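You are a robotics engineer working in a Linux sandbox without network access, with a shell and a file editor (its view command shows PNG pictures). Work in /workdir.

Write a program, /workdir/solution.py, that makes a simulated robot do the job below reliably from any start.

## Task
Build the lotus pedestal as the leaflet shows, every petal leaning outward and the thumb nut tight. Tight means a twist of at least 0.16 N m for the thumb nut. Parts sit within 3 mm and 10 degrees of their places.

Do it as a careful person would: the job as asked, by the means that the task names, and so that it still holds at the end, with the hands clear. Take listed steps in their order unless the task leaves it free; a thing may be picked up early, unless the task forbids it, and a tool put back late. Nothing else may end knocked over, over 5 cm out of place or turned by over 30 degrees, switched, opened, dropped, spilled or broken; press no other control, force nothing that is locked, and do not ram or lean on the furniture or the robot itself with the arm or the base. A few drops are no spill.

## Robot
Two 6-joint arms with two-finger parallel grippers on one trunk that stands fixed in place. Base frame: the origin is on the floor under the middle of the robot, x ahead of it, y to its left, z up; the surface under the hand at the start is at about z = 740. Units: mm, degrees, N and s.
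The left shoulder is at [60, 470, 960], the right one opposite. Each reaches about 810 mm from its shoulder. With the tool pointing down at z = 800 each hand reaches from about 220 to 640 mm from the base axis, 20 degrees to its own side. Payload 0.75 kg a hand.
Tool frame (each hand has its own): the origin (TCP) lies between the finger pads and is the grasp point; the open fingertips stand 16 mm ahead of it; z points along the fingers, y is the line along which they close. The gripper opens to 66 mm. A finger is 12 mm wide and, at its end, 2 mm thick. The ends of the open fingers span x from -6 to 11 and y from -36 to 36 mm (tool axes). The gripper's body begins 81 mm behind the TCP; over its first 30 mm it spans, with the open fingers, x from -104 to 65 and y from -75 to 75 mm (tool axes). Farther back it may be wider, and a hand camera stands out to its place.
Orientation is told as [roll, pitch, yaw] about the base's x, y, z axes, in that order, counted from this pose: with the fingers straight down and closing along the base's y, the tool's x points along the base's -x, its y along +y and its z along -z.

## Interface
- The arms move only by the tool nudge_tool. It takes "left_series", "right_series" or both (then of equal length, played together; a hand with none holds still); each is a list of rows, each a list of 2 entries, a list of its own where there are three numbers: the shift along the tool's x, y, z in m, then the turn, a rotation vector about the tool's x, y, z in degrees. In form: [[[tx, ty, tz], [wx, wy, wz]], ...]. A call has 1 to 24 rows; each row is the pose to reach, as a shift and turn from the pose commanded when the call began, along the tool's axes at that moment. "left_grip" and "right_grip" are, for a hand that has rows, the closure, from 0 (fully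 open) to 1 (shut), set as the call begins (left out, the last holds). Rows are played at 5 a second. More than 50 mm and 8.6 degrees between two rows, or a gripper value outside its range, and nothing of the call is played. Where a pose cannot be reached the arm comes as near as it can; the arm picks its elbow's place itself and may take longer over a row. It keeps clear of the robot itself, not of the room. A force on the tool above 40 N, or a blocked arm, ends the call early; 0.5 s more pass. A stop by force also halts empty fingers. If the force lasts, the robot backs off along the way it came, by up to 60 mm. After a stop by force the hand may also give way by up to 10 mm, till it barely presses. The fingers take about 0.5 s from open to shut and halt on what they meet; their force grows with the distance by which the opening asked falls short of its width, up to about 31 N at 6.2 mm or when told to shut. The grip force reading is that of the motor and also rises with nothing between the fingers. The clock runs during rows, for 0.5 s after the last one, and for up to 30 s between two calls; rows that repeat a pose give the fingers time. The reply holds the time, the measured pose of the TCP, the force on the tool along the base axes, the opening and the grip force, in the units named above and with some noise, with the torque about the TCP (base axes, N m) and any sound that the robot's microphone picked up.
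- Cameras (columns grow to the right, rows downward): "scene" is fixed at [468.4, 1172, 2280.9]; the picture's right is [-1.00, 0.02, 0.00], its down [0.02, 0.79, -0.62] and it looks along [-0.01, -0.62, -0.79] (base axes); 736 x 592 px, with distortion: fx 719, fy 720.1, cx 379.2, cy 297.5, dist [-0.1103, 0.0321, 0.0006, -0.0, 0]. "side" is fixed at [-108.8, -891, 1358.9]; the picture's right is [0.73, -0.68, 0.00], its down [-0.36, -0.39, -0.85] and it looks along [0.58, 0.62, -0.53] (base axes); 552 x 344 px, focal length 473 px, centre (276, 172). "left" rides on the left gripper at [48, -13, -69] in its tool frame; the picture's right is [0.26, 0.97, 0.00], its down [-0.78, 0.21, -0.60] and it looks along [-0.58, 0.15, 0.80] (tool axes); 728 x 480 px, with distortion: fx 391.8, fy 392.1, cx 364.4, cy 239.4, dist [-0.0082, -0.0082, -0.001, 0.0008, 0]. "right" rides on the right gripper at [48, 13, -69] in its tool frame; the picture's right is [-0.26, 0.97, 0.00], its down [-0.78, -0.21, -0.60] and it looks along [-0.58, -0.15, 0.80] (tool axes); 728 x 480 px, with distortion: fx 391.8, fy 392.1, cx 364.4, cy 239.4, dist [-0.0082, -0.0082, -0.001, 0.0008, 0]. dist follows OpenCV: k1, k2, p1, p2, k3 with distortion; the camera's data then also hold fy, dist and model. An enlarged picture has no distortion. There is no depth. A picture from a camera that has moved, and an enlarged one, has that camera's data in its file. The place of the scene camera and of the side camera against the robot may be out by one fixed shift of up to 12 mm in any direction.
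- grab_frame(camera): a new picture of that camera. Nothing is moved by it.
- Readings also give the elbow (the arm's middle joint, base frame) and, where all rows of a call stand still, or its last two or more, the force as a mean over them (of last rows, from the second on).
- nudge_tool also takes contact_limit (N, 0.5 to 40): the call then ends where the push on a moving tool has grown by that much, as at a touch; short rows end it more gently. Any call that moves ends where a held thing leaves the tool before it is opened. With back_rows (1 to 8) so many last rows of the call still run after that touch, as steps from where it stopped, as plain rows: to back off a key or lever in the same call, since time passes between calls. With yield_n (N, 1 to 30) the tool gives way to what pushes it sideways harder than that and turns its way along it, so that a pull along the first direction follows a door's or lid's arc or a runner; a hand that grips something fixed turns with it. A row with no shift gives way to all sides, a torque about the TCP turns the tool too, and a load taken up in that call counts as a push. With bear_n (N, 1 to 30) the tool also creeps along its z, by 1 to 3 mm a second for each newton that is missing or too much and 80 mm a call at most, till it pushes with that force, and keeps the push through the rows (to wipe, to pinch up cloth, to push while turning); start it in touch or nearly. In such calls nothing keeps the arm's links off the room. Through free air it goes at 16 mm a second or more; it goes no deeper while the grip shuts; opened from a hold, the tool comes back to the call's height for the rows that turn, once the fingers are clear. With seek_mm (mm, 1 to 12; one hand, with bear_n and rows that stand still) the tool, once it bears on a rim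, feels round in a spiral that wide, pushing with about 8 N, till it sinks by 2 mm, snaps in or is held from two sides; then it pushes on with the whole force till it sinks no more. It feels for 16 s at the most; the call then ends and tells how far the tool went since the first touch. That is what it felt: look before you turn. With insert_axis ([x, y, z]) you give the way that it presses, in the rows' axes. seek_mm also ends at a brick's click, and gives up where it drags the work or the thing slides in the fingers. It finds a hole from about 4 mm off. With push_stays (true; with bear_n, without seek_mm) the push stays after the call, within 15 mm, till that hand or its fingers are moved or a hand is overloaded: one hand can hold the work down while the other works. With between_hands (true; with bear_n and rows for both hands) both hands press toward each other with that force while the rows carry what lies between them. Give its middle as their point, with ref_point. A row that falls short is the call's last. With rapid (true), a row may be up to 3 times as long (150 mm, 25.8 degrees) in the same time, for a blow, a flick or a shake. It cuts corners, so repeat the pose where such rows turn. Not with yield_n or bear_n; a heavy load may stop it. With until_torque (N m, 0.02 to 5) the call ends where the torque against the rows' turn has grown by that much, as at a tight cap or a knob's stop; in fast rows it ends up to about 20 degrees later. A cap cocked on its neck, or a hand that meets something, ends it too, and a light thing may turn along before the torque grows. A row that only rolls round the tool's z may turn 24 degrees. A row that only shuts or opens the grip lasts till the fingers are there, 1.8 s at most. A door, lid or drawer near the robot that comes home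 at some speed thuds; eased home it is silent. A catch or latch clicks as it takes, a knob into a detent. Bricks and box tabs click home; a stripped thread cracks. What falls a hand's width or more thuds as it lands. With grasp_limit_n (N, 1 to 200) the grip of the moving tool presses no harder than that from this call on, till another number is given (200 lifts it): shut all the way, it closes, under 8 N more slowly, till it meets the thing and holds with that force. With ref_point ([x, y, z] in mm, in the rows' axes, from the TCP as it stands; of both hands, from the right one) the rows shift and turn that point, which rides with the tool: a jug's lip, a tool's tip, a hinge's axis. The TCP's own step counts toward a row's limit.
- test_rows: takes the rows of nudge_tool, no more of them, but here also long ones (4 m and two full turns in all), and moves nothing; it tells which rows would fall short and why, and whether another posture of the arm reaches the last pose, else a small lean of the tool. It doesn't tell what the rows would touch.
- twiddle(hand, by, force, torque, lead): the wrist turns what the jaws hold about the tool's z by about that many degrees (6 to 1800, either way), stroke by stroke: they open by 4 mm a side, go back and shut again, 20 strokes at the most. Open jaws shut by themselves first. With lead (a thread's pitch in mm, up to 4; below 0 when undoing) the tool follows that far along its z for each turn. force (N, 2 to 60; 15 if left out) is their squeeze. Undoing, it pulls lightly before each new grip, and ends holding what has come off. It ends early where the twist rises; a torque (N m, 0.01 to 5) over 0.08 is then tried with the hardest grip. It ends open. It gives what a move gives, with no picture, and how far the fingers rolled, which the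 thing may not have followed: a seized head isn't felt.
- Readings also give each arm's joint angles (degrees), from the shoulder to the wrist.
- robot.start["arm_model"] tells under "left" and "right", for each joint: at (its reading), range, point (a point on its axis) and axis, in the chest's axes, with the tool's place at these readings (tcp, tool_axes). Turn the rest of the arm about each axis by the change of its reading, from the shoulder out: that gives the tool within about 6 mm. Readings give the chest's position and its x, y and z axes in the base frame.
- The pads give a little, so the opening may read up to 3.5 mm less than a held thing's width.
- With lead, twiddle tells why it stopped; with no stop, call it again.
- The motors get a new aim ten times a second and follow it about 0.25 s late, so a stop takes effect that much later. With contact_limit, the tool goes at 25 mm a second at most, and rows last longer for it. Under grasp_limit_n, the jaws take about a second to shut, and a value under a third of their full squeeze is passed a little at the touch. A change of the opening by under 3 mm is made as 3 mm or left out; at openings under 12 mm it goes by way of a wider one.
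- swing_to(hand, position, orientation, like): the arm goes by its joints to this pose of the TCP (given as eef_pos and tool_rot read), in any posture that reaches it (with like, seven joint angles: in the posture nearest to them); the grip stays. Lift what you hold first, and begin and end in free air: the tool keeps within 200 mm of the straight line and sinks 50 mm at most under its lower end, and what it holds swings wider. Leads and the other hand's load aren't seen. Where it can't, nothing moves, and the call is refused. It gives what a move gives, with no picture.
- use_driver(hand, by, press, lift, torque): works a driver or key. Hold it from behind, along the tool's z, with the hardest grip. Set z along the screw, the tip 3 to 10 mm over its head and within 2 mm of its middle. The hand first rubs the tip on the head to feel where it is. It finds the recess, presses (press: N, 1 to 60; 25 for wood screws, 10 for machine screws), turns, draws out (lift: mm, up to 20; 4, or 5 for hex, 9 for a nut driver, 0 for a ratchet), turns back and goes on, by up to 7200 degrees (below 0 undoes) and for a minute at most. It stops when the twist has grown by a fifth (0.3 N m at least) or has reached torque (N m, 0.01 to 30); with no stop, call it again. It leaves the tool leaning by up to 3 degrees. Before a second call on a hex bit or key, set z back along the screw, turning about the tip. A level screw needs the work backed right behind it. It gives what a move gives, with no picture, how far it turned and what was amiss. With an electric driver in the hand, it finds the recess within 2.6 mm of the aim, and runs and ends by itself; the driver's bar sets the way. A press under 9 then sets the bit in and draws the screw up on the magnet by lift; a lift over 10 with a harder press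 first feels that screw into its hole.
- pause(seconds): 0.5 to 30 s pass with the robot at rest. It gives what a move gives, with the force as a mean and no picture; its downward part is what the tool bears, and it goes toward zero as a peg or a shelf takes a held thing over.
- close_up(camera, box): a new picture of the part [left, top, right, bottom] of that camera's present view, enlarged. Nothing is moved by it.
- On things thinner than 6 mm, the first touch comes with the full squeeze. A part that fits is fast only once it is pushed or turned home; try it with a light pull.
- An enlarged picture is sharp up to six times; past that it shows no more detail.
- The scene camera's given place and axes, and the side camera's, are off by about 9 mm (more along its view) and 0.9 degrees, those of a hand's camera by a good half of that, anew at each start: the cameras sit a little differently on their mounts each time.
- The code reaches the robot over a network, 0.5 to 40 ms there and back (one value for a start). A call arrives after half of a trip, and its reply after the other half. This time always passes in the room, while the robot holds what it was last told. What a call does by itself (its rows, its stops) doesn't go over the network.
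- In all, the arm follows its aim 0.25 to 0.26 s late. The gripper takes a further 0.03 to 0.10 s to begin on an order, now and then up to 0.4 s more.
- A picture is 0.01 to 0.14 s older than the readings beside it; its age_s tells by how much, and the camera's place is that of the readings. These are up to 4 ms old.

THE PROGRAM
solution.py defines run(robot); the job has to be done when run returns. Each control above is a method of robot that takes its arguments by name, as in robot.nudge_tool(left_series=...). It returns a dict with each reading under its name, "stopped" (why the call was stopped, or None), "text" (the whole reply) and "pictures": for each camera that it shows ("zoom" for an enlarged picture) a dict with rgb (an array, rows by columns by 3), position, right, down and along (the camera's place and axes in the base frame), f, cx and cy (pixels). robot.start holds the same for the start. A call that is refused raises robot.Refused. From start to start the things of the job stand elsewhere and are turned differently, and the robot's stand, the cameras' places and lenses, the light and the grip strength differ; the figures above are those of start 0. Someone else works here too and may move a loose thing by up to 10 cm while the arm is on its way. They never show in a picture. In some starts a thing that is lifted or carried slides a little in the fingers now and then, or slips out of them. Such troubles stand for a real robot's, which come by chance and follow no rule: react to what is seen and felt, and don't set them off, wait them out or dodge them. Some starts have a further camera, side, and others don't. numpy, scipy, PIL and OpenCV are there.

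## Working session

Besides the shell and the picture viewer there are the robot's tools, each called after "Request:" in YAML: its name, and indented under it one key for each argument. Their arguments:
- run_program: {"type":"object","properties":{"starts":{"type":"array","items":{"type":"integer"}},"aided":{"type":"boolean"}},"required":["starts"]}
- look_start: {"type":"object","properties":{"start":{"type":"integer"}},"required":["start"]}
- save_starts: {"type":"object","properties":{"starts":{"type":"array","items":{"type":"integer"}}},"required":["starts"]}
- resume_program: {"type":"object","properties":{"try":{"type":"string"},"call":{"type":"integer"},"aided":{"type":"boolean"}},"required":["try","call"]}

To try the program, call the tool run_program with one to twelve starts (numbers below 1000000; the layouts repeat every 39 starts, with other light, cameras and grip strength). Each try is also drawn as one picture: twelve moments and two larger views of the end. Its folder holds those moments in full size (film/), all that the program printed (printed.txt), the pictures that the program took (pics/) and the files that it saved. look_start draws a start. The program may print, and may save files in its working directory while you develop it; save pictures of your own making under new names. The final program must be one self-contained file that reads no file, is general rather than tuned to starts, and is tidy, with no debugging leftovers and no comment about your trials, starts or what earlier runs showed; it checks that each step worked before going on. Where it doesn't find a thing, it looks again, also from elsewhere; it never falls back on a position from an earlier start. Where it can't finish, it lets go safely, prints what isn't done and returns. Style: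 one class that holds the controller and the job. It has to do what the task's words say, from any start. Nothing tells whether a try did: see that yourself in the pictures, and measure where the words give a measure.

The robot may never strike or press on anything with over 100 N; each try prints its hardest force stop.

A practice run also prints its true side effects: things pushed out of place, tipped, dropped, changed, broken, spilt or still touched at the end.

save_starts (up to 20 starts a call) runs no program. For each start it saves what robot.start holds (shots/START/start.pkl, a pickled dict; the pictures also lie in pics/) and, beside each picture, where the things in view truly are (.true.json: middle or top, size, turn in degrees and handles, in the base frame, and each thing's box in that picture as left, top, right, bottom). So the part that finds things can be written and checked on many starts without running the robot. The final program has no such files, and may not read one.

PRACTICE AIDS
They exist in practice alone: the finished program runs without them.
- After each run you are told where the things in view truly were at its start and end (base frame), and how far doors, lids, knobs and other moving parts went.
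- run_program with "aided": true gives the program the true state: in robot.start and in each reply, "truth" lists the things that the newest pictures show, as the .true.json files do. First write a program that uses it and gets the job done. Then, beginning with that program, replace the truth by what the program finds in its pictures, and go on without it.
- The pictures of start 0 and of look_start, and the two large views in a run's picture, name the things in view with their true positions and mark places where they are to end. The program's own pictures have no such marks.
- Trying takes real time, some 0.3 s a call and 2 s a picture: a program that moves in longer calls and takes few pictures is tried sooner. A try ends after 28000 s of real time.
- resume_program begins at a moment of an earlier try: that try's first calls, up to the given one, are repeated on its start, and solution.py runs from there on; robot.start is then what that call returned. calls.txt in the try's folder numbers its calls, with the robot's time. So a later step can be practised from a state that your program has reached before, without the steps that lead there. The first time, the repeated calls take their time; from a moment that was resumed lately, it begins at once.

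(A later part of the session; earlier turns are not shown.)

```bash
cd /workdir; cat src/j_stack.py src/m_job.py
```

```text
    # ------------------------------------------------------------ the base and its post

    def put_base(self, pose):
        for thing in self.built():
            thing.pose = pose @ thing.seat

    def assembly(self):
        """The base with all that is built onto it, as one kind of thing."""
        return Record(shape=joined([(thing.kind.shape, thing.seat) for thing in self.built()]), tint=None)

    def watch(self, arm, frame_points=None):
        """Takes a free hand to where it has the whole base in view, out of the other's way."""
        toward = self.azimuth_of(arm, self.base.pose[:3, 3])
        wishes = [(abs(aside) / 30 + abs(rise - 38) / 20 + abs(distance - 370) / 50, toward + aside * arm.side, rise, distance)
                  for aside in (10, -10, 30, -35, 55) for rise in (38, 50, 26, 64) for distance in (370, 300)]
        points = carry(self.base.pose, [[0, 0, 60], [0, 0, POST_TOP]])
        frame_points = self.base_frame() if frame_points is None else frame_points
        return need(self.look_at(arm, points, wishes, self.built(), frame_points), "can't get a look at the base")

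    def base_frame(self):
        return carry(self.base.pose, np.vstack([circle(95, 0, 8), circle(60, POST_TOP + 30, 8)]))

    def locate_base(self, arm, view=None):
        """Brings the base's pose up to date from where the arm watches it, and seeks it if it was moved."""
        whole, others = self.assembly(), self.shapes(self.built())
        holder = self.other(arm)
        others += [(holder.load.kind.shape, self.tool(holder) @ holder.load.hold)] if holder.load else []
        view = view or self.look(arm, self.base_frame())
        found = fit_across([view], whole, self.base.pose, [5, 5, 1.5, 0.4, 0.4, 4], others)
        if found.support < 0.62:
            guesses = [(whole, self.base.pose @ turn(Z * yaw), ON_A_LEVEL) for yaw in range(-180, 180, 6)]
            wide = self.look(arm)
            sought = best_match([wide], guesses if self.built(*PETALS) else guesses[25:35], 130, [], tried=8)
            found = sought if sought and sought.support > found.support + 0.05 else found
            need(found.support > 0.5, "the base isn't to be seen")
            self.put_base(upright([*found.pose[:2, 3], TABLE], bearing(found.pose[:2, 0])))
            self.review([wide], self.base.pose[:3, 3], 60)
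        self.put_base(upright([*found.pose[:2, 3], TABLE], bearing(found.pose[:2, 0])))
        return view

    def true_view(self, view, things, others=()):
        """Corrects a view's camera so that it sees built things where they are known to be."""
        whole = Record(shape=joined([(thing.kind.shape, thing.seat) for thing in things]), tint=None)
        middle = shift(carry(self.base.pose, whole.shape.points).mean(0) * [0, 0, 1] - Z * TABLE)
        whole.shape = joined([(whole.shape, inverse(middle))])
        pose = self.base.pose @ middle
        found = fit_across([view], whole, pose, [3, 3, 2.5, 0.5, 0.5, 1.5], [*self.shapes(things), *others])
        if found.support > 0.5:
            view.pose, view.error = pose @ inverse(found.pose) @ view.pose, 0.35
        return found.support

    def threading(self, arm, kind, hold, width):
        """The best way to lower a part so held over the post, or None."""
        level, obstacles = LEVELS[kind.name], self.obstacles()
        seats = [upright(Z * level, yaw) for yaw in range(0, 360, 60 if kind.period == 60 else 12)]
        options = [Record(cost=0.0, seat=seat, pose=self.base.pose @ shift(Z * (POST_TOP + 14 - level)) @ seat @ inverse(hold))
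                   for seat in seats]
        best = None
        for option in self.ranked(arm, options)[:7]:
            seated = self.base.pose @ option.seat @ inverse(hold)
            for option.drop in (0, 6, 12, 20):
                poses = [shift(Z * (option.drop + rise)) @ seated for rise in (0, 15, 35)]
                room = self.room_for(arm, poses, min(width + 10, 66), obstacles)
                if room > 1.5:
                    option.cost += option.drop / 5 + (1 - room / 10) ** 2 + self.strain(arm, self.reach(arm, poses[0]))
                    best = option if best is None or option.cost < best.cost else best
                    break
        return best

    def plan_hub_grasp(self, arm, thing):
        """The grasp with which a round part is best put on the post; else any, to lay it down better."""
        by_style = {}
        for tilt in (0, 15, 25, 35, 45, 52):
            for flip in (0, 180):
                grasps = hub_grasps(thing.kind, tilt, flip)
                clear = list(islice(self.clear_grasps(arm, thing, grasps), 4))
                if clear:
                    by_style[tilt, flip] = min(clear, key=lambda grasp: grasp.cost)
        for (tilt, _), grasp in by_style.items():
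            if thing.kind is NUT:
                grasp.cost += tilt
            else:
                way = self.threading(arm, thing.kind, grasp.hold, grasp.width)
                grasp.cost += way.cost + (tilt / 60) ** 2 if way else 20 + tilt / 20
        return min(by_style.values(), key=lambda grasp: grasp.cost, default=None)

    def aim_over_post(self, arm, way):
        """Holds the part just over the post, and measures it against the post with both cameras."""
        load, watcher = arm.load, self.other(arm)
        hover = shift(Z * (POST_TOP + 14 - way.seat[2, 3])) @ self.base.pose @ way.seat
        need(self.bring(arm, hover @ inverse(load.hold)), "no way to the post")
        need(arm.load, f"the {load.kind.name} slipped")
        part = self.tool(arm) @ load.hold
        top = np.vstack([corners_of(load.kind, part), carry(self.base.pose, circle(45, POST_TOP - 90, 6))])
        views = [self.watch(watcher, top), self.look(arm, top)]
        seen = [self.true_view(view, self.built(), [(load.kind.shape, part)]) for view in views]
        need(max(seen) > 0.5, "the post isn't where it was")
        need(self.measure_load(arm, views, [3, 3, 3, 4, 4, 4]) > 0.5, f"the {load.kind.name} isn't seen in the jaws")

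    def lower(self, arm, pose, pace, sway):
        """Lowers the tool to the pose, swaying where it is held up; tells how far above it stays."""
        self.glide(arm, shift(-Z * 1.5) @ pose, pace, free=False)
        for radius in sway:
            short = self.tool(arm)[2, 3] - pose[2, 3]
            if short < 2.0 or not arm.load:
                break
            press = shift(Z * max(short - 7, -3)) @ pose
            around = [moved(press, np.r_[heading(angle) * radius, 0, 0, 1.2 * radius * np.sin(np.radians(2 * angle + 40))])
                      for angle in range(0, 361, 45)] + [press]
            route = [joints for joints in (self.reach(arm, place) for place in around) if joints is not None]
            self.follow({arm.side: route or [self.joints(arm)]}, 2 * radius, False)
            if self.tool(arm)[2, 3] - pose[2, 3] < short - 2:
                self.glide(arm, shift(-Z * 2.5) @ pose, pace, free=False)
        return self.tool(arm)[2, 3] - pose[2, 3]

    def put_on_post(self, arm):
        """Lowers the held round part over the post, down to its seat."""
        load, watcher = arm.load, self.other(arm)
        kind, level = load.kind, LEVELS[load.kind.name]
        self.locate_base(watcher, self.watch(watcher))
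        way = self.threading(arm, kind, load.hold, load.width)
        if way is None:
            self.lay_down(arm)
            return self.arrange_base()
        self.aim_over_post(arm, way)
        seated = self.base.pose @ way.seat @ inverse(load.hold)
        over = shift(Z * (POST_TOP - 8 - level)) @ seated
        self.glide(arm, shift(Z * 12) @ over)
        self.settle(arm, shift(Z * 12) @ over, load.hold[:3, 3])
        short = self.lower(arm, shift(Z * max(168 - level, 0)) @ seated, 9, (1.5, 3))
        if short < 4 and level + way.drop < 168:
            short = self.lower(arm, shift(Z * way.drop) @ seated, 14, (1.5, 1.5, 2.5))
        if short > 5 and arm.load and self.tool(arm)[2, 3] - seated[2, 3] > 165 - level:
            self.glide(arm, shift(Z * 25) @ over, 14, free=False)
            need(False, f"the {kind.name} doesn't go over the post")
        self.let_go(arm, load.width + 12)
        self.confirm_seated(watcher, kind, way.seat)

    def confirm_seated(self, watcher, kind, seat):
        """Takes a part for built in, if the watching hand sees it on its seat."""
        view = self.look(watcher, self.base_frame())
        thing = self.add(Record(kind=kind, pose=self.base.pose @ seat), seat)
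        self.locate_base(watcher, view)
        self.true_view(view, self.built())
        fits = [fit(view, kind.shape, shift(Z * rise) @ thing.pose, [1, 1, 2, 1, 1, 3], self.shapes([thing]), None, (8, 4))
                for rise in np.arange(0, POST_TOP - seat[2, 3], 4)]
        found = max(fits, key=lambda match: match.support + 0.1 * (match is fits[0]))
        if found.support < 0.45 or found.pose[2, 3] - thing.pose[2, 3] > 2.5:
            self.forget(thing)
            need(False, f"the {kind.name} isn't on its seat")

    def handle(self):
        """The width and height at which the base is gripped: by its post, until the seed pod hides that."""
        top = self.built(NUT) or self.built(POD)
        return (top[0].kind.grip[0], top[0].seat[2, 3] + top[0].kind.grip[1]) if top else (16, 171)

    def shift_base(self, arm, target):
        """Lifts the base a little, or slides it, to the target; False if the arm can't."""
        obstacles, handle = self.obstacles(arm, self.built()), self.handle()
        lift = 0 if self.built(POD) else 8 if self.base_can_slide(target, obstacles) else 42
        change, opening = step_between(self.base.pose, target), min(handle[0] + 18, 66)
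        options = [Record(cost=(tilt / 25) ** 2, hold=hub_hold(handle, azimuth, tilt, flip))
                   for azimuth in range(30, 390, 60) for tilt in (0, 12, 25, 40) for flip in (0, 180)[:2 if tilt else 1]]
        for option in options:
            option.pose = self.base.pose @ inverse(option.hold)
            end = self.reach(arm, target @ inverse(option.hold))
            option.cost += np.inf if end is None else self.strain(arm, end)
        stack = [(thing.kind.solid, thing.pose) for thing in self.built()]
        for option in self.ranked(arm, options):
            poses = [shift(Z * lift) @ moved(self.base.pose, change * part) @ inverse(option.hold)
                     for part in np.linspace(0, 1, 3 + int(max(norm(change[:3]) / 15, abs(change[5]) / 8)))]
            route = [self.reach(arm, pose) for pose in poses]
            away = unit(Z * 0.3 - option.pose[:3, 2])
            if (option.cost == np.inf or self.room_for(arm, poses, handle[0] + 8, obstacles) < 4
                    or np.abs(np.diff(route, axis=0)).max() > 35
                    or self.room_for(arm, [shift(away * back) @ option.pose for back in (0, 20, 44)], opening, stack) < 1
                    or not self.travel(arm, shift(away * 44) @ option.pose, width=min(opening + 6, 66))):
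                continue
            self.grip_base(arm, option.hold, away)
            sag = np.array([0, -1.0, -0.55, 0, 0, 0]) * (lift > 0)
            self.follow({arm.side: [joints + sag for joints in route]}, 12, False)
            self.follow({arm.side: self.line(arm, self.tool(arm), target @ inverse(option.hold)) or route[-1:]}, 5, False)
            self.put_base(target)
            self.let_go(arm, opening + 2, away)
            return True
        return False

    def base_can_slide(self, target, obstacles):
        return all(self.clearance([(BASE.solid, shift(Z * 4) @ between(self.base.pose, target, part))], obstacles,
                                  5, table=False) >= 4 for part in np.linspace(0, 1, 9))

    def grip_base(self, arm, hold, away):
        """Looks from close by, and shuts the jaws on the base's handle."""
        width, height = self.handle()
        view = self.look(arm, carry(self.base.pose, np.vstack([circle(45, 110, 6), circle(5, POST_TOP, 6)])))
        camera, spot = view.pose, carry(self.base.pose, Z * height)
        need(self.true_view(view, self.built()) > 0.5, "the base isn't where it was")
        pose = shift(carry(camera @ inverse(view.pose), spot) - spot) @ self.base.pose @ inverse(hold)
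        self.glide(arm, pose, 16, width=min(width + 18, 66))
        self.settle(arm, pose, tolerance=1.3, tries=2)
        if not -5 < self.grip(arm, 0) - width < 3.5:
            self.let_go(arm, width + 24, away)
            need(False, "the grip on the base failed")

    def base_place(self):
        """The nearest free place for the base at which the right hand can stand upright over its post."""
        here = self.base.pose[:3, 3]
        places = np.array([here + [x, y, 8] for x in range(-160, 161, 8) for y in range(-240, 241, 8)])
        room = np.min([distances(*body, places) for body in self.obstacles(spare=self.built())], axis=0) - 87
        edge = carry(inverse(self.table), places)[:, 0] + self.table_size[0]
        right, left = (np.linalg.norm((places - shoulder_of(side))[:, :2], axis=1) for side in (-1, 1))
        way = np.linalg.norm((places - here)[:, :2], axis=1)
        spans = ([(right - 515) / 14, (left - 700) / 45] if len(self.built(*PETALS)) == 12
                 else [(right - 535) / 30, (left - 635) / 22])
        faults = [*spans, (88 - edge) / 12, (28 - room) / 14]
        costs = (np.maximum(faults, 0) ** 2).sum(0) + way / 200 + (0.8 + 99 * (room < 5)) * (way > 0)
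        return places[costs.argmin()] - 8 * Z

    def arrange_base(self, yaw=0.0):
        """Brings the base to a handy place and turns it by yaw, with the right hand if that is free."""
        arm = self.arms[1 if self.arms[-1].load else -1]
        watcher = self.other(arm)
        self.locate_base(*([arm, self.watch(arm)] if watcher.load else [watcher, self.watch(watcher)]))
        place = self.base_place()
        for part in (1, 0.5):
            target = between(self.base.pose, upright(place, bearing(self.base.pose[:2, 0]) + yaw), part)
            if norm(step_between(self.base.pose, target)) < 1 or self.shift_base(arm, target):
                return self.locate_base(*([arm, self.watch(arm)] if watcher.load else [watcher]))
        need(False, "the base can't be moved")

    # ------------------------------------------------------------ the job

    def handiest(self, kind):
        """The loose part of a kind that is easiest to get, and the arm on its side."""
        def nearest_arm(thing):
            return self.arms[1 if middle_of(thing)[1] > -40 * kind.side else -1]

        def trouble(thing):
            middle = middle_of(thing)
            return (60 * thing.failures + norm((middle - shoulder_of(nearest_arm(thing).side))[:2]) - 4 * middle[2]
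                    - 0.5 * abs(middle[1]) + 3 * max(carry(inverse(self.table), middle)[0] + 100, 0))

        thing = min((thing for thing in self.all_of(kind) if thing.seat is None), key=trouble)
        return thing, nearest_arm(thing)

    def fetch(self, arm, thing):
        """Picks up a loose part, or pushes it to where it can be picked up; each try at a part takes other chances."""
        try:
            thing = self.inspect(arm, thing)
            grasp = (self.plan_petal_grasp if is_one_of(thing.kind, PETALS) else self.plan_hub_grasp)(arm, thing)
            awkward = grasp is None or grasp.risk > (1.5, 1, 1.5, 3)[thing.failures % 4]
            stroke = self.plan_push(arm, thing) if awkward else None
            if stroke:
                self.push(arm, thing, stroke)
            else:
                self.take(arm, thing, need(grasp, f"the {thing.kind.name} can be neither gripped nor pushed free"))
        finally:
            thing.failures += 1

    def advance(self, kind):
        """Does the next thing that brings a part of this kind toward its seat."""
        arm = next((arm for arm in self.arms.values() if arm.load), None)
        if arm:
            arm.load.tries += 1
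            if arm.load.tries > 3 or arm.load.kind is not kind:
                self.lay_down(arm)
            elif is_one_of(kind, PETALS):
                (self.insert if arm.load.by_faces else self.hand_over)(arm)
            else:
                (self.set_on_stud if kind is NUT else self.put_on_post)(arm)
        elif len(self.all_of(kind)) == len(self.built(kind)):
            if is_one_of(kind, PETALS):
                self.attempt(self.count_petals)
            if len(self.built(kind)) < kind.count:
                self.search_for(kind)
        else:
            thing, arm = self.handiest(kind)
            if is_one_of(kind, PETALS):
                standing = angle_between(thing.pose[:3, 2], Z) < 15 and thing.pose[2, 3] > TABLE + 14
                self.face_slot_to(arm if standing else self.other(arm), kind)
            self.fetch(arm, thing)

    def persist(self, step, progress, goal=1):
        """Repeats a step until the progress reaches the goal, starting anew wherever it goes wrong."""
        trouble, tries = "it took too many tries", 0
        while progress() < goal:
            before, tries = progress(), tries + 1
            need(tries <= PATIENCE and self.clock < TIME_LIMIT, trouble)
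            try:
                step()
            except (RuntimeError, self.robot.Refused) as error:
                trouble = str(error)
            tries *= progress() <= before

    def fit_all(self, kind):
        """Builds in all parts of a kind. The base goes to a handy place first, and petals are counted afterward."""
        if kind is LARGE_PETAL or kind is POD:
            self.attempt(self.arrange_base)
        for _ in range(3):
            self.persist(lambda: self.advance(kind), lambda: len(self.built(kind)), kind.count)
            if is_one_of(kind, PETALS):
                self.attempt(self.count_petals)
            if len(self.built(kind)) == kind.count:
                return

    def attempt(self, step, *arguments):
        """Does a step that the job can go on without."""
        try:
            step(*arguments)
        except (RuntimeError, self.robot.Refused):
            pass

    def look_around(self):
        self.calibrate()
        views = self.survey(self.arms[-1]) + self.survey(self.arms[1])
        self.map_room(views)
        self.discover(views)

    def finish_nut(self):
        self.fit_all(NUT)
        self.turn_nut()

    def clear_hands(self):
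        """Lays down what the hands still hold, and takes them away from the work."""
        for arm in self.arms.values():
            if arm.load:
                self.attempt(self.lay_down, arm)
            elif self.base:
                self.attempt(self.withdraw, arm)
        for arm in [*self.arms.values()] * 2:
            self.attempt(self.park, arm)

    def build(self):
        """Does the whole job, and tells what is left undone."""
        try:
            self.look_around()
            for kind in STEPS[:-1]:
                self.fit_all(kind)
            self.persist(self.finish_nut, lambda: self.twist, TIGHT)
        except (RuntimeError, self.robot.Refused) as error:
            print(f"Gave up: {error}.")
        self.clear_hands()
        undone = [f"{kind.count - len(self.built(kind))} x {kind.name} not fitted" for kind in STEPS
                  if len(self.built(kind)) < kind.count] + ["thumb nut not tight"] * (self.twist < TIGHT)
        print("Not done: " + ", ".join(undone) if undone else f"The pedestal is built; the nut took {self.twist:.2f} N m.")
```

```bash
cd /workdir; cat src/k_petal.py src/l_nut.py
```

```text
    # ------------------------------------------------------------ petals

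    def petal_seats(self, kind):
        """The seats on the base of the slots that are still free."""
        seats = [self.built(kind.ring)[0].seat @ slot for slot in kind.ring.slots]
        return [seat for seat in seats if all(norm((seat - petal.seat)[:3, 3]) > 12 for petal in self.built(kind))]

    def slotting(self, arm, kind, hold, most=2.6):
        """The best free slot for a petal so held, or None if that costs more than most."""
        options = []
        for seat in self.petal_seats(kind):
            aside = wrap(bearing((self.base.pose @ seat)[:2, 0]) - self.azimuth_of(arm, self.base.pose[:3, 3]))
            options.append(Record(cost=(aside / 45) ** 2 + aside * arm.side / -60, seat=seat,
                                  pose=shift(Z * 34) @ self.base.pose @ seat @ inverse(hold)))
        obstacles = self.obstacles()
        return next((option for option in self.ranked(arm, options) if option.cost < most
                     and self.room_for(arm, [shift(-Z * 34) @ option.pose], 20, obstacles) > 0), None)

    def face_slot_to(self, arm, kind):
        """Turns the base, if need be, until a free slot faces the arm."""
        for _ in range(3):
            if self.slotting(arm, kind, face_hold(kind, 0, 0)) and self.slotting(arm, kind, face_hold(kind, 0, 180)):
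                return
            toward = self.azimuth_of(arm, self.base_place())
            asides = np.array([wrap(bearing((self.base.pose @ seat)[:2, 0]) - toward) for seat in self.petal_seats(kind)])
            yaws = np.arange(-150, 151, 5)
            worth = [np.clip(1.6 - (wrap(asides + yaw) / 40) ** 2, 0, 1.2).sum() - abs(yaw) / 400 for yaw in yaws]
            self.arrange_base(yaws[np.argmax(worth)])
        need(False, "no slot can be brought within reach")

    def receiving(self, arm, kind, hold, width):
        """The face grasps by which the other hand can take a petal that the arm holds so."""
        giver = self.hand_bodies(arm.side, inverse(hold), width) + self.hand_bodies(arm.side, inverse(hold), width + 10)[1:]
        clear = []
        for grasp in face_grasps(kind):
            taker = [body for back in (0, 30) for body in
                     self.hand_bodies(-arm.side, inverse(grasp.hold) @ shift(-Z * back), grasp.width + 2 * grasp.spare)]
            gap = self.clearance(taker, giver, 12, table=False)
            if gap > 3.5:
                grasp.cost += (1 - gap / 12) ** 2
                clear.append(grasp)
        return clear

    def plan_petal_grasp(self, arm, thing):
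        """By its faces if the petal stands free; else by its rims or from the side, best so that it can be handed over."""
        kind = thing.kind
        grasps = [grasp for grasp in islice(self.clear_grasps(arm, thing, face_grasps(kind)), 4) if grasp.room > 1.5]
        if not grasps:
            others = rim_grasps(kind, (thing.pose @ kind.blade)[2, 0] > 0.3) + face_grasps(kind, (36, -36, 55, -55, 80, -80))
            by_style = {}
            for grasp in self.clear_grasps(arm, thing, others, 600):
                if by_style.setdefault(grasp.style, grasp) is grasp and not grasp.by_faces:
                    grasp.cost += min((taking.cost for taking in self.receiving(arm, kind, grasp.hold, grasp.width)), default=2.5)
                if len(by_style) == 12:
                    break
            grasps = by_style.values()
        return min(grasps, key=lambda grasp: grasp.cost, default=None)

    def meeting(self, arm):
        """Where the arm holds its petal out, and the grasp with which the other hand takes it; or None."""
        load, taker, obstacles = arm.load, self.other(arm), self.obstacles()
        grasps = self.receiving(arm, load.kind, load.hold, load.width)
        front = carry(self.table, [-self.table_size[0], 0, 0])[0]
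        options = []
        for place in ([front + x, self.base.pose[1, 3] + y * arm.side, z] for x in (80, 140) for y, z in ((130, 990), (40, 1040), (170, 930))):
            for grasp in grasps:
                for aside, rise, roll in np.ndindex(5, 4, 8):
                    pointing = heading(self.azimuth_of(taker, place) + 130 + 25 * aside, -5 - 20 * rise)
                    pose = frame(place, pointing, Z) @ turn(Z * 45 * roll)
                    giving = self.reach(arm, pose @ grasp.hold @ inverse(load.hold))
                    if giving is not None:
                        cost = grasp.cost + self.strain(arm, giving) + (place[2] - 930) / 400
                        options.append(Record(cost=cost + np.abs(giving - self.joints(arm)).max() / 400, pose=pose, grasp=grasp, giving=giving))
        for option in self.ranked(taker, options)[:150]:
            poses = [option.pose @ shift(-Z * back) for back in (0, 30, 62)]
            offer = tool_of(arm.side, option.giving)
            forearm = self.arm_bodies(arm, option.giving)[3:4]
            if (self.room_for(arm, [offer, offer @ shift(-Z * 55)], 66, obstacles, 20) >= 20
                    and self.room_for(taker, poses, 30, obstacles + forearm, 20) >= 20
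                    and self.slotting(taker, load.kind, option.grasp.hold, 3.2)):
                return offer, option.grasp
        return None

    def hand_over(self, arm):
        """Passes a petal, held by its rims, to the other hand, which takes it by its faces."""
        load, taker, kind = arm.load, self.other(arm), arm.load.kind
        meeting = self.meeting(arm)
        if meeting is None:
            return self.lay_down(arm)
        offer, grasp = meeting
        need(self.bring(arm, offer), "no way to the other hand")
        need(arm.load, f"the {kind.name} slipped")
        opening = grasp.width + 2 * grasp.spare
        need(self.travel(taker, self.tool(arm) @ load.hold @ inverse(grasp.hold) @ shift(-Z * 62), width=opening),
             "no way to the other hand")
        view = self.look(arm, corners_of(kind, self.tool(arm) @ load.hold))
        need(self.measure_load(arm, [view], [2, 2, 2, 4, 4, 4]) > 0.5, f"the {kind.name} isn't seen in the jaws")
        pose = self.tool(arm) @ load.hold @ inverse(grasp.hold)
        need(self.glide(taker, pose @ shift(-Z * 45)) and self.glide(taker, pose, 14), "the hands don't meet")
        self.settle(taker, pose, tolerance=1.0, tries=2)
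        if not grasp.least < self.grip(taker, 0) < grasp.width + 3:
            self.let_go(taker, opening)
            need(False, f"the other hand missed the {kind.name}")
        taker.load = Record(kind=kind, hold=grasp.hold, width=taker.width, by_faces=True, tries=0)
        self.let_go(arm, load.width + 12)
        need(taker.load, f"the {kind.name} slipped")
        self.grip(arm, 66)
        self.measure_load(taker, [self.look(arm, corners_of(kind, self.tool(taker) @ grasp.hold))], [3, 3, 3, 7, 7, 7])

    def slot_views(self, watcher, kind, seat, hover):
        """Two close views of a slot and the tenon over it, from well apart."""
        slot = self.base.pose @ seat
        points = np.vstack([carry(slot, rectangle(6.5, 11, 0.5)), carry(hover, rectangle(7, 14, -TENON)),
                            carry(hover, rectangle(9, 19, 2))])
        shown = np.vstack([corners_of(kind, hover), corners_of(kind.ring, self.built(kind.ring)[0].pose)])
        toward, views = self.azimuth_of(watcher, slot[:3, 3]), []
        for _ in range(2):
            taken = [view.pose[:3, 3] - slot[:3, 3] for view in views]
            wishes = [(abs(rise - 35) / 50 + distance / 120
                       + sum(max(60 - angle_between(eye * [1, 1, 0], heading(toward + aside)), 0) / 12 for eye in taken)
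                       + (not taken) * (abs(aside) < 30) * 0.4,
                       toward + aside, rise, distance)
                      for aside in range(-75, 91, 15) for rise in (22, 35, 50) for distance in (170, 220)]
            views += filter(None, [self.look_at(watcher, points, wishes, frame_points=shown)])
        return need(views, "can't get a look at the slot")

    def insert(self, arm):
        """Sets the petal that the arm holds by its faces into a slot, while the other hand watches."""
        load, watcher, kind = arm.load, self.other(arm), arm.load.kind
        self.locate_base(watcher, self.watch(watcher))
        if not self.slotting(arm, kind, load.hold, 4.5):
            self.face_slot_to(arm, kind)
        way = self.slotting(arm, kind, load.hold, 4.5)
        if way is None:
            return self.lay_down(arm)
        need(self.bring(arm, way.pose), "no way to the slot")
        need(arm.load, f"the {kind.name} slipped")
        self.glide(arm, shift(-Z * 13) @ way.pose)
        views = self.slot_views(watcher, kind, way.seat, self.tool(arm) @ load.hold)
        seat = self.sight_slot(views, arm, way.seat)
        seated = self.base.pose @ seat @ inverse(load.hold)
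        offset = self.peck(arm, shift(Z * TENON) @ seated, -Z * TENON, 3.8)
        short = TENON if offset is None else self.lower(arm, shift(offset) @ seated, 5, (1.5, 2.5))
        need(arm.load, f"the {kind.name} slipped")
        if short > 4.5 or self.stands_on_ring(watcher, arm, seat):
            self.glide(arm, shift(Z * 30) @ seated, 10, free=False)
            need(False, f"the {kind.name} missed its slot")
        self.let_go(arm, load.width + 16)
        self.confirm_petal(watcher, kind, seat)

    def stands_on_ring(self, watcher, arm, seat):
        """Whether the watching hand plainly sees that the petal slid up in the jaws rather than into its slot."""
        kind, pose = arm.load.kind, self.base.pose @ seat
        view = self.look(watcher, np.vstack([corners_of(kind, pose), corners_of(kind.ring, self.built(kind.ring)[0].pose)]))
        self.true_view(view, self.built(BASE, kind.ring, *PETALS), [(kind.shape, pose)])
        sunk = self.petal_in([view], kind, seat)
        raised = fit_across([view], kind, shift(Z * TENON) @ pose, [2, 2, 1.5, 6, 6, 6], self.shapes())
        if raised.support < max(sunk.support + 0.15, 0.62) or raised.pose[2, 3] - pose[2, 3] < 6:
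            return False
        arm.load.hold = inverse(self.tool(arm)) @ raised.pose
        return True

    def peck(self, arm, entry, tip, depth):
        """Dips the held part's tip at a mouth and round about it; the offset at which it sank that deep, or None.

        With the tool at entry, the tip is in the mouth.
        """
        tip, axes = carry(arm.load.hold, tip), (entry @ arm.load.hold)[:3, :2]
        for step in ((0, 0), (0, 0), (1.3, 0), (-1.3, 0), (0, 1.6), (0, -1.6), (2.2, 0), (-2.2, 0)):
            above = shift(axes @ step + Z * 3) @ entry
            self.glide(arm, above, 8, free=False)
            self.settle(arm, above, tip, 0.9, 2)
            self.glide(arm, shift(-Z * 9.5) @ above, 4, free=False)
            need(arm.load, "a part slipped from the jaws")
            if (carry(entry, tip) - carry(self.tool(arm), tip))[2] > depth:
                return axes @ step
        return None

    def sight_slot(self, views, arm, seat):
        """Measures the ring's turn on the post, and the held petal against it; the slot's seat as it is seen."""
        load = arm.load
        ring, held = self.built(load.kind.ring)[0], [(load.kind.shape, self.tool(arm) @ load.hold)]
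        seen = [self.true_view(view, self.built(), held) for view in views]
        need(max(seen) > 0.5, "the base isn't where it was")
        found = fit_across(views, ring.kind, ring.pose, [0.4, 0.4, 0.4, 0.3, 0.3, 2.5], self.shapes([ring]) + held, 3)
        play = turn(Z * wrap(bearing(found.pose[:2, 0]) - bearing(ring.pose[:2, 0])))
        for thing in self.built(ring.kind, load.kind):
            thing.seat = play @ thing.seat
        self.put_base(self.base.pose)
        for view in views:
            self.true_view(view, self.built(BASE, ring.kind, load.kind), held)
        present = self.petal_in(views, load.kind, play @ seat, held)
        if present.support > 0.6 and present.share > 0.25:
            self.count_in(present, play @ seat)
            self.draw_back(arm, [Z * 30])
            need(False, "the slot is taken")
        need(self.measure_load(arm, views, [3, 3, 3, 5, 5, 5]) > 0.5, f"the {load.kind.name} isn't seen in the jaws")
        return play @ seat

    def petal_in(self, views, kind, seat, others=()):
        """How a petal down in this slot fits the views, whatever its colour there."""
        plain = Record(shape=kind.shape, tint=None)
        found = fit_across(views, plain, self.base.pose @ seat @ turn(Y * 3), [1, 1, 2, 2, 4, 2], [*self.shapes(), *others], 3)
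        found.kind, found.rise = kind, found.pose[2, 3] - (self.base.pose @ seat)[2, 3]
        return found

    def count_in(self, found, seat):
        self.add(found, seat @ turn(Y * turn_of(inverse(self.base.pose @ seat) @ found.pose)[1]))
        self.put_base(self.base.pose)

    def confirm_petal(self, watcher, kind, seat):
        """Takes a petal for built in, if the watching hand sees it down in its slot."""
        pose = self.base.pose @ seat
        views = [self.look(watcher, corners_of(kind, pose), 35)]
        self.true_view(views[0], self.built(), [(kind.shape, pose)])
        found = self.petal_in(views, kind, seat)
        if found.support < 0.55 or found.rise > 2.5:
            views.append(self.watch(watcher))
            self.true_view(views[1], self.built(), [(kind.shape, pose)])
            found = self.petal_in(views, kind, seat)
        need(found.support > 0.45 and found.rise < 3.5, f"the {kind.name} isn't down in its slot")
        self.count_in(found, seat)

    def count_petals(self):
        """Looks at the rings from two sides, and puts right which slots hold a petal."""
        views = []
        for arm in self.arms.values():
            views.append(self.locate_base(arm, self.watch(arm)))
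            self.true_view(views[-1], self.built())
        for kind in [kind for kind in PETALS if self.built(kind.ring)]:
            for petal in self.built(kind):
                self.forget(petal)
                fits = [self.petal_in([view], kind, petal.seat @ turn(Y * -3)) for view in views]
                if max(found.share for found in fits) < 0.4 or max(found.support for found in fits) > 0.4:
                    self.things.append(petal)
            for seat in self.petal_seats(kind):
                found = self.petal_in(views, kind, seat)
                if found.support > 0.62 and found.share > 0.3 and found.rise < 3.5 and self.missing([kind]):
                    self.count_in(found, seat)

    # ------------------------------------------------------------ the thumb nut

    def set_on_stud(self, arm):
        """Lowers the held nut over the stud's tip and gives it a first turn."""
        load, watcher = arm.load, self.other(arm)
        if angle_between(load.hold[:3, 2], -Z) > 8 or norm(load.hold[:2, 3]) > 4.5:
            return self.lay_down(arm)
        self.locate_base(watcher, self.watch(watcher))
        seats = [upright(Z * POST_TOP, yaw) for yaw in range(0, 360, 15)]
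        ways = self.ranked(arm, [Record(cost=0.0, seat=seat, pose=shift(Z * 16) @ self.base.pose @ seat @ inverse(load.hold))
                                 for seat in seats])
        if not ways:
            self.lay_down(arm)
            return self.arrange_base()
        self.aim_over_post(arm, ways[0])
        entry = self.base.pose @ ways[0].seat @ inverse(load.hold)
        offset = self.peck(arm, entry, np.zeros(3), 3.6)
        if offset is None:
            self.draw_back(arm, [Z * 25])
            need(False, "the thumb nut doesn't go over the stud")
        self.glide(arm, shift(offset - Z * 11) @ entry, 4, free=False)
        arm.load = None
        self.grip(arm, 42)
        self.add(Record(kind=NUT, pose=self.base.pose @ shift(Z * (POST_TOP - 10))), shift(Z * (POST_TOP - 10)))

    def wrist(self, arm, joints):
        """The hand's angle about its own axis; it grows in the sense that tightens."""
        return -arm.side * joints[5]

    def upright_over(self, arm, place, angle):
        """The pose of the tool upright at the place with the hand at that angle, or None if that is out of reach."""
        joints = joints_of(arm.side, frame(place, -Z, X))
        pose = None if joints is None else tool_of(arm.side, np.r_[joints[:5], arm.offsets[5] - arm.side * angle])
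        return None if pose is None or self.reach(arm, pose) is None else pose

    def roll(self, arm, place, angle, step=23, width=None, **options):
        """Turns the upright hand to that angle. Rolling shakes the other joints loose, so their friction isn't led."""
        goal = joints_of(arm.side, frame(place, -Z, X)) - arm.offsets
        aim = np.r_[(goal + (usual_lag(arm.side, goal) + arm.learnt_lag).mean(0))[:5], arm.aim[5]]
        rows = self.within_limits(arm, [aim] * (1 if width is None else 3))
        rows += list(np.linspace(aim, np.r_[aim[:5], -arm.side * angle], 2 + int(abs(angle - self.wrist(arm, aim)) / step))[1:])
        return self.play({arm.side: rows}, width, **options)

    def sight_nut(self, watcher):
        """Measures where the base stands and how far down the stud the nut is."""
        nut = self.built(NUT)[0]
        view = self.locate_base(watcher)
        self.true_view(view, self.built(BASE, *STACK[:-1], *PETALS))
        fits = [fit_across([view], NUT, self.base.pose @ shift(Z * height), [1, 1, 3, 1, 1, 1], self.shapes([nut]))
                for height in np.arange(LEVELS[NUT.name], POST_TOP - 2, 4)]
        found = max(fits, key=lambda match: match.support)
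        nut.seen = found.support > 0.4
        if found.support > 0.55:
            nut.seat = shift(Z * (found.pose[2, 3] - TABLE))
            nut.pose = self.base.pose @ nut.seat
        return nut

    def straddle(self, arm, nut, angle):
        """Brings the open, upright hand round the nut at that angle; tells where the tool then stands.

        Small misses are left alone: the jaws draw the base under the hand's axis.
        """
        place, here = nut.pose[:3, 3] + Z * (TIP[2] + NUT.grip[1] + 0.5), self.tool(arm)[:3, 3]
        near = norm((here - place)[:2]) < 5 and abs(here[2] - place[2]) < 12
        if near:
            place[:2] = (here + 0.25 * (place - here))[:2]
        pose = self.upright_over(arm, place, angle)
        need(pose is not None, "the thumb nut is out of reach")
        if near:
            self.roll(arm, place, angle, width=42)
        else:
            self.withdraw(arm)
            need(self.bring(arm, shift(Z * 30) @ pose, width=56), "no way to the thumb nut")
            self.settle(arm, shift(Z * 30) @ pose, TIP * Z, 1.2)
            self.glide(arm, pose, 12, free=False)
        self.settle(arm, pose, TIP * Z, 2.0, 2)
        return place

    def withdraw(self, arm):
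        """Lifts an empty hand that is about the stud clear of it."""
        if norm(self.tool(arm)[:3, 3] - carry(self.base.pose, Z * POST_TOP)) < 70:
            self.let_go(arm, 56, Z)

    def turn_nut(self):
        """Turns the nut down the stud stroke by stroke, and tightens it."""
        arm = min(self.arms.values(), key=lambda arm: norm(shoulder_of(arm.side) - self.base.pose[:3, 3]) + 25 * arm.side)
        watcher, toward = self.other(arm), self.azimuth_of(self.other(arm), self.base.pose[:3, 3])
        if self.upright_over(arm, carry(self.base.pose, Z * (POST_TOP + 43)), 0) is None:
            self.withdraw(arm)
            return self.arrange_base()
        wishes = [(abs(aside) / 60 + rise / 40, toward + aside, rise, 330)
                  for aside in range(-60, 61, 20) for rise in (15, 25, 35)]
        need(self.look_at(watcher, carry(self.base.pose, circle(15, 160, 6)), wishes, self.built()),
             "can't get a look at the thumb nut")
        seated = self.twist > 0.12
        for _ in range(14):
            nut = self.sight_nut(watcher)
            place = self.straddle(arm, nut, 0 if seated else -STROKE)
            if self.grip(arm, 0) < 12 and not nut.seen:
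                self.forget(nut)
                self.withdraw(arm)
                need(False, "the thumb nut isn't on the stud")
            if abs(arm.width - NUT.grip[0] + 1.5) < 2:
                step = 23 if nut.seat[2, 3] > LEVELS[NUT.name] + 1 else 12
                seated = seated or not self.roll(arm, place - Z * 4, STROKE - 20, step, until_torque=0.14) or arm.moment > 0.11
                seated = seated and self.tighten(arm, place)
            self.grip(arm, 42)
            if self.twist >= TIGHT:
                return self.withdraw(arm)
        need(False, "the thumb nut doesn't get tight")

    def tighten(self, arm, place):
        """Turns the gripped nut by degrees, bearing down so that the base stays; False if it still runs free."""
        moments = []
        while len(moments) < 9 and self.twist < TIGHT and arm.width > NUT.grip[0] - 2.5:
            self.roll(arm, place - Z * 16, self.wrist(arm, arm.aim) + 2.5)
            moments.append(arm.moment)
            self.twist = max(self.twist, sum(moments[-2:]) / 2)
            if len(moments) > 2 and max(moments[-3:]) < 0.12:
                return False
        return True
```

```bash
cd /workdir; cat src/g_calib.py src/h_find.py; cat w/sub.py; cat w/x6.py; cat w/build.sh
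```

```text
    # ------------------------------------------------------------ calibration

    def search_base(self, view, guess=None):
        """The base in a view whose camera may be well off."""
        if guess is None:
            starts = [upright([x, y, TABLE], yaw) for x in (390, 470) for y in (-80, 0, 80) for yaw in range(0, 60, 10)]
        else:
            starts = [moved(guess, np.r_[0, 0, 0, tilt, yaw]) for yaw in (0, -5, 5)
                      for tilt in ((0, 0), (4, 0), (-4, 0), (0, 4), (0, -4))]
        slid = sorted((slide(view, BASE.shape, pose, 70, level=guess is None) for pose in starts), key=lambda s: -s[1])
        slack = [30, 30, 30, 5, 5, 6]
        fits = [fit(view, BASE.shape, pose, slack, tint=BASE.tint, reaches=(16, 12, 8, 4, 3)) for pose, _ in slid[:6]]
        return max(fits, key=lambda found: found.support * min(found.count, 150))

    def solve_calibration(self, sightings, guess):
        """Joint offsets and camera mounts that bring all sightings of the base to one upright pose."""
        doubt = np.array([1.5, 1, 1, 3.5, 3.5, 3.5, 4, 4, 4, 0.5, 0.5, 0.5] * 2)

        def misses(values):
            for arm, own in zip(self.arms.values(), values[3:].reshape(2, 12)):
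                arm.offsets, arm.mount = own[:6], moved(np.eye(4), own[6:])
            base, rows = upright([*values[:2], TABLE], values[2]), []
            for view, seen, weight in sightings:
                self.place_view(view)
                step = step_between(base, view.pose @ seen)
                step[5] = wrap(step[5], 60)
                rows.append(weight @ step)
            return np.array(rows)

        values = np.r_[guess[:2, 3], bearing(guess[:2, 0]), np.zeros(24)]
        trust = np.ones(len(sightings))
        for _ in range(3):
            values = least_squares(lambda v: np.r_[(misses(v) * trust[:, None]).ravel(), v[3:] / doubt], values, 1)
            sizes = np.linalg.norm(misses(values), axis=1)
            trust = 1 / np.sqrt(1 + (sizes / max(4, 2 * np.median(sizes))) ** 4)
        return upright([*values[:2], TABLE], values[2])

    def sight_base(self, arm, guess):
        """One sighting of the base for the calibration, or None."""
        view = self.look(arm)
        found = self.search_base(view, guess)
        if found.support < 0.6 and guess is not None:
            found = self.search_base(view)
        if found.support < 0.6 or found.count < 80:
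            return None
        if guess is not None:
            found.pose = found.pose @ turn(Z * 60 * round(wrap(bearing(guess[:2, 0]) - bearing(found.pose[:2, 0])) / 60))
        weight = np.linalg.inv(np.linalg.cholesky(found.spread + np.diag([0.4, 0.4, 0.4, 0.1, 0.1, 0.1]) ** 2))
        view.smooth = view.slopes = None
        return view, inverse(view.pose) @ found.pose, weight

    def tour_base(self):
        """Sights the base from many postures of both arms; tells whether it stood still meanwhile."""
        postures = [(0, 62, 370, 0), (-25, 72, 350, 65), (-20, 50, 350, 125), (20, 45, 430, 60), (30, 42, 340, -20),
                    (-15, 40, 420, -60), (20, 60, 350, -120), (0, 80, 370, -50)]
        sightings, guess = [], None
        for arm in self.arms.values():
            self.park(self.other(arm))
            for azimuth, rise, distance, roll in postures:
                target = np.array([420.0, 0, 810]) if guess is None else guess[:3, 3] + 75 * Z
                poses = (self.looking_pose(arm, target, self.azimuth_of(arm, target) + azimuth * arm.side, rise - less,
                                           distance + 2 * less, roll * arm.side, 150) for less in (0, 8, 16))
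                sighting = any(self.travel(arm, pose) for pose in poses) and self.sight_base(arm, guess)
                if sighting:
                    sightings.append(sighting)
                    guess = self.solve_calibration(sightings, sighting[0].pose @ sighting[1] if guess is None else guess)
                    self.things = [Record(kind=BASE, pose=guess, seat=np.eye(4))]
        if any(sum(view.side == side for view, _, _ in sightings) < 5 for side in self.arms):
            return False
        first, seen, _ = sightings[0]
        arm = self.arms[first.side]
        self.park(self.other(arm))
        last = self.travel(arm, tool_of(arm.side, first.read + arm.offsets)) and self.sight_base(arm, guess)
        change = step_between(first.pose @ seen, last[0].pose @ last[1]) if last else np.full(6, np.inf)
        return norm(change[:3]) < 6 and abs(wrap(change[5], 60)) < 2

    def calibrate(self):
        """Learns from views of the base where the hands and their cameras truly are."""
        for arm in self.arms.values():
            pose = self.tool(arm)
            self.glide(arm, shift(Z * max(1070 - pose[2, 3], 0)) @ pose)
            self.anchor(arm)
        self.fixtures = [(make_solid(block((520, 900), 900, (TABLE, 1010)), spacing=60), np.eye(4)),
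                         (WALL_SOLID, shift([660, 0, TABLE]))]
        need(any(self.tour_base() for _ in range(4)), "the base isn't to be seen standing still")
        self.base = self.things[0]
    # ------------------------------------------------------------ finding things
    # A thing's seat is its pose on the base once it is built in, and None until then.

    def shapes(self, spare=()):
        return [(thing.kind.shape, thing.pose) for thing in self.things if not is_one_of(thing, spare)]

    def all_of(self, *kinds):
        return [thing for thing in self.things if is_one_of(thing.kind, kinds)]

    def built(self, *kinds):
        return [thing for thing in (self.all_of(*kinds) if kinds else self.things) if thing.seat is not None]

    def missing(self, kinds):
        held = [arm.load.kind for arm in self.arms.values() if arm.load]
        return [kind for kind in kinds if len(self.all_of(kind)) + is_one_of(kind, held) < kind.count]

    def forget(self, thing):
        self.things = [other for other in self.things if other is not thing]

    def add(self, found, seat=None):
        if found:
            self.things.append(Record(kind=found.kind, pose=found.pose, seat=seat, failures=0))
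        return found and self.things[-1]

    def possible(self, found):
        """Whether a thing could lie so: on something, and not inside another."""
        body = found.kind.solid, found.pose
        known = [(thing.kind.solid, thing.pose) for thing in self.things] + self.fixtures[:1]
        return (-7 < self.clearance([body], known, 9) < 8
                and all(norm(middle_of(found) - middle_of(other)) > 12 for other in self.things))

    def views_of(self, point, views, most=3):
        """Those views that show a point, the ones that have it nearest to their free middle first."""
        leaflets = [(LEAFLET.shape, thing.pose) for thing in self.all_of(LEAFLET)]
        clear = [view for view in views if inside(view, project(view, point), 15)
                 and not hidden(view, point[None], view.covers + leaflets)[0]]
        return sorted(clear, key=lambda view: norm(project(view, point) - view.size * [0.5, 0.3]))[:most]

    def unexplained(self, view):
        """How densely a view shows unknown things on the table about each place, at a quarter of its size."""
        pixels = np.dstack(np.meshgrid(np.arange(0, view.size[0], 4), np.arange(0, view.size[1], 4)))
        colours, points = view.smooth[::4, ::4], on_level(view, pixels, TABLE)
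        local = carry(inverse(self.table), points)
        odd = (local[..., 0] > 4 - self.table_size[0]) & (np.abs(local[..., 1]) < self.table_size[1] / 2 - 12)
        odd &= (local[..., 0] < -4) & (not_green(colours) > 0.5) | (local[..., 0] < 40) & (redness(colours) > 0.9)
        odd &= np.linalg.norm(points - view.pose[:3, 3], axis=2) < 2.2 * (view.pose[2, 3] - TABLE)
        racks = self.all_of(*RACKS)
        odd[odd] = ~hidden(view, points[odd], view.covers + self.shapes(racks))
        pale = odd & (colours[..., 0] < 1.6 * colours[..., 1])
        odd[pale] = ~hidden(view, points[pale], [(rack.kind.shape, rack.pose) for rack in racks])
        scale = view.f / norm(on_level(view, view.middle, TABLE) - view.pose[:3, 3]) / 4
        return cv2.GaussianBlur(odd.astype(np.float32), (0, 0), max(7 * scale, 0.5)), scale

    def explain(self, views, kinds, least):
        """Seeks missing things of these kinds wherever a view is at least that dense with the unknown."""
        for view in views:
            tried = []
            while len(tried) < 14 and self.missing(kinds):
                density, scale = self.unexplained(view)
                for place in tried:
                    cv2.circle(density, place, int(22 * scale), 0, -1)
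                _, most, _, place = cv2.minMaxLoc(density)
                if most < least:
                    break
                tried.append(place)
                pixel = np.array(place) * 4.0
                colours = cv2.getRectSubPix(view.smooth, (int(60 * scale) + 1,) * 2, tuple(pixel))
                likely = [kind for kind in self.missing(kinds) if kind.tint(colours).mean() > 0.12]
                seeing = self.views_of(on_level(view, pixel, TABLE + 8), views)
                if likely and (is_one_of(view, seeing[:2]) or least < 0.5):
                    more = [other for other in seeing if other is not view][:2]
                    found = identify([view, *more], pixel, likely, self.shapes(), self.possible)
                    self.add(self.best_rack(views, found) if found and is_one_of(found.kind, RACKS) else found)

    def best_rack(self, views, found):
        """Either rack fits three edges of the other, so both are tried there, from each view."""
        seeing = self.views_of(middle_of(found), views)
        guesses = [(kind, shift(found.pose[:3, 3]) @ attitude, ON_A_LEVEL)
                   for kind in self.missing(RACKS) for attitude in usual_attitudes(kind)]
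        fits = [best_match(seeing[k:] + seeing[:k], guesses, 60, self.shapes(), self.possible) for k in range(len(seeing))]
        return max([found] + [match for match in fits if match and match.share > 0.4], key=lambda match: match.support)

    def search_racks(self, views, standing):
        """Petals on a rack have nearly its colour, so they are sought by their edges alone."""
        for rack in self.all_of(*RACKS):
            for kind, slot in [(kind, slot) for kind in PETALS for slot in rack.kind.slots] if standing else ():
                pose = rack.pose @ slot @ turn(Y * 4)
                seeing = self.views_of(carry(pose, kind.solid.middle), views)
                taken = any(norm(thing.pose[:3, 3] - pose[:3, 3]) < 12 for thing in self.all_of(*PETALS))
                if seeing and self.missing([kind]) and not taken:
                    found = fit_across(seeing, kind, pose, [2, 2, 1.5, 3, 3, 3], self.shapes())
                    self.add(found.support > 0.62 and found.share > 0.35 and found)
            seeing = [] if standing else self.views_of(middle_of(rack), views)
            for first, view in enumerate(seeing):
                while self.missing(LOOSE) and self.add(identify(
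                        seeing[first:] + seeing[:first], project(view, middle_of(rack)), self.missing(LOOSE),
                        self.shapes(), self.possible, TABLE + rack.kind.height, reach=100)):
                    pass

    def discover(self, views):
        """Finds the things in the views that aren't known yet, the big ones first."""
        self.explain(views, [*RACKS, *LOOSE], 0.995)
        self.search_racks(views, standing=True)
        for least in (0.55, 0.28):
            self.explain(views, [*RACKS, *LOOSE], least)
        self.search_racks(views, standing=False)

    def review(self, views, point, radius):
        """Checks the loose things around a point against fresh views, and finds those that have moved."""
        doubtful = []
        for thing in self.all_of(*RACKS, *LOOSE):
            seeing = self.views_of(middle_of(thing), views)
            if seeing and thing.seat is None and norm(middle_of(thing) - point) < radius + thing.kind.solid.radius:
                found = fit_across(seeing, thing.kind, thing.pose, slack_of(thing), self.shapes([thing]))
                if found.support > 0.72 and found.share > 0.3:
                    thing.pose = found.pose
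                elif found.share > 0.45:
                    doubtful.append((thing, found))
                    self.forget(thing)
        known = list(self.things)
        self.discover(views)
        for thing, found in doubtful:
            new = [other for other in self.all_of(thing.kind) if not is_one_of(other, known)
                   and norm(middle_of(other) - middle_of(thing)) < 25]
            if new:
                new[0].failures = thing.failures
            elif self.missing([thing.kind]) and (found.support > 0.55 or is_one_of(thing.kind, RACKS)):
                self.things.append(thing)

    def map_room(self, views):
        """Finds the table's top, the wall behind it and the leaflet."""
        (along, across), yaw = outline_of_table(views)
        self.table = upright(about_z(yaw) @ [along[1], across.mean(), TABLE], yaw)
        self.table_size = along[1] - along[0], across[1] - across[0]
        self.fixtures = [(WALL_SOLID, self.table), (PLATFORM_SOLID, np.eye(4))]
        guess = self.table @ shift(X * -200)
        guesses = [(LEAFLET, guess @ turn(Z * angle), ON_A_LEVEL) for angle in range(-9, 10, 3)]
        near = sorted(views, key=lambda view: -edge_points(view, LEAFLET.shape, guess).length)[:4]
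        found = [best_match(near[k:] + near[:k], guesses, 70, self.shapes(), tried=2) for k in range(len(near))]
        self.add(max(found, key=lambda match: match.support if match else 0))

    def survey(self, arm, swerve=0.0):
        """Pictures that cover the arm's half of the table; swerve shifts them all a little."""
        self.park(self.other(arm))
        views = []
        for x, y, rise, roll in ((580, 130, 88, -30), (580, 580, 88, -30), (380, 570, 88, 170), (480, 480, 88, 150),
                                 (630, 380, 70, -150), (330, 330, 88, 150), (280, 180, 88, 150)):
            target = np.array([x + swerve, (y - swerve) * arm.side, TABLE])
            poses = (self.looking_pose(arm, target, self.azimuth_of(arm, target), rise - less, 380 - abs(swerve),
                                       roll * arm.side, 150) for less in (0, 7, 14, 22, 30))
            if any(self.travel(arm, pose, width=None if arm.load else 66) for pose in poses):
                views.append(self.look(arm))
        return views

    def search_for(self, kind):
        """Looks the table over for a part that isn't where it was, from new places each time."""
        self.searches += 1
        for side in (kind.side, -kind.side):
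            if len(self.all_of(kind)) == len(self.built(kind)):
                self.review(self.survey(self.arms[side], 45 * np.sin(2.4 * self.searches)), self.base.pose[:3, 3], 1000)
        need(len(self.all_of(kind)) > len(self.built(kind)), f"no {kind.name} is to be seen")

def sub(f,a,b):
    f='/workdir/'+f; s=open(f).read(); assert s.count(a)==1,(f,a,s.count(a)); open(f,'w').write(s.replace(a,b))
def between_marks(f,a,b,new):
    """replace from the start of a up to (not including) b"""
    f='/workdir/'+f; s=open(f).read(); assert s.count(a)==1,(f,a,s.count(a)); i=s.index(a); j=s.index(b,i+1) if b else len(s); open(f,'w').write(s[:i]+new+s[j:])
PATIENCE=10; TIME_LIMIT=2100
_roll=LotusBuilder.roll
def roll(self,arm,place,angle,*a,**k):
    ok=_roll(self,arm,place,angle,*a,**k)
    note('roll',angle,ok,'q6',arm.read[5],'M',arm.moment,'w',arm.width,'err',self.tool(arm)[:3,3]-place,'yaw',bearing(self.base.pose[:2,0]))
    return ok
LotusBuilder.roll=roll
_fit_all=LotusBuilder.fit_all
def fit_all(self,kind):
    try: _fit_all(self,kind)
    except RuntimeError as e:
        if not is_one_of(kind,PETALS): raise
        print('skip',kind.name,len(self.built(kind)),e); note('SKIP',kind.name)
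        for arm in self.arms.values():
            if arm.load: self.lay_down(arm)
LotusBuilder.fit_all=fit_all
def experiment(b):
    b.build(); CHECK[SPY.n]=world(b)
#!/bin/bash
# build.sh experiment.py
cd /workdir; cat src/[a-z]_*.py w/tail.py $1 > solution.py; python3 -m py_compile solution.py
```

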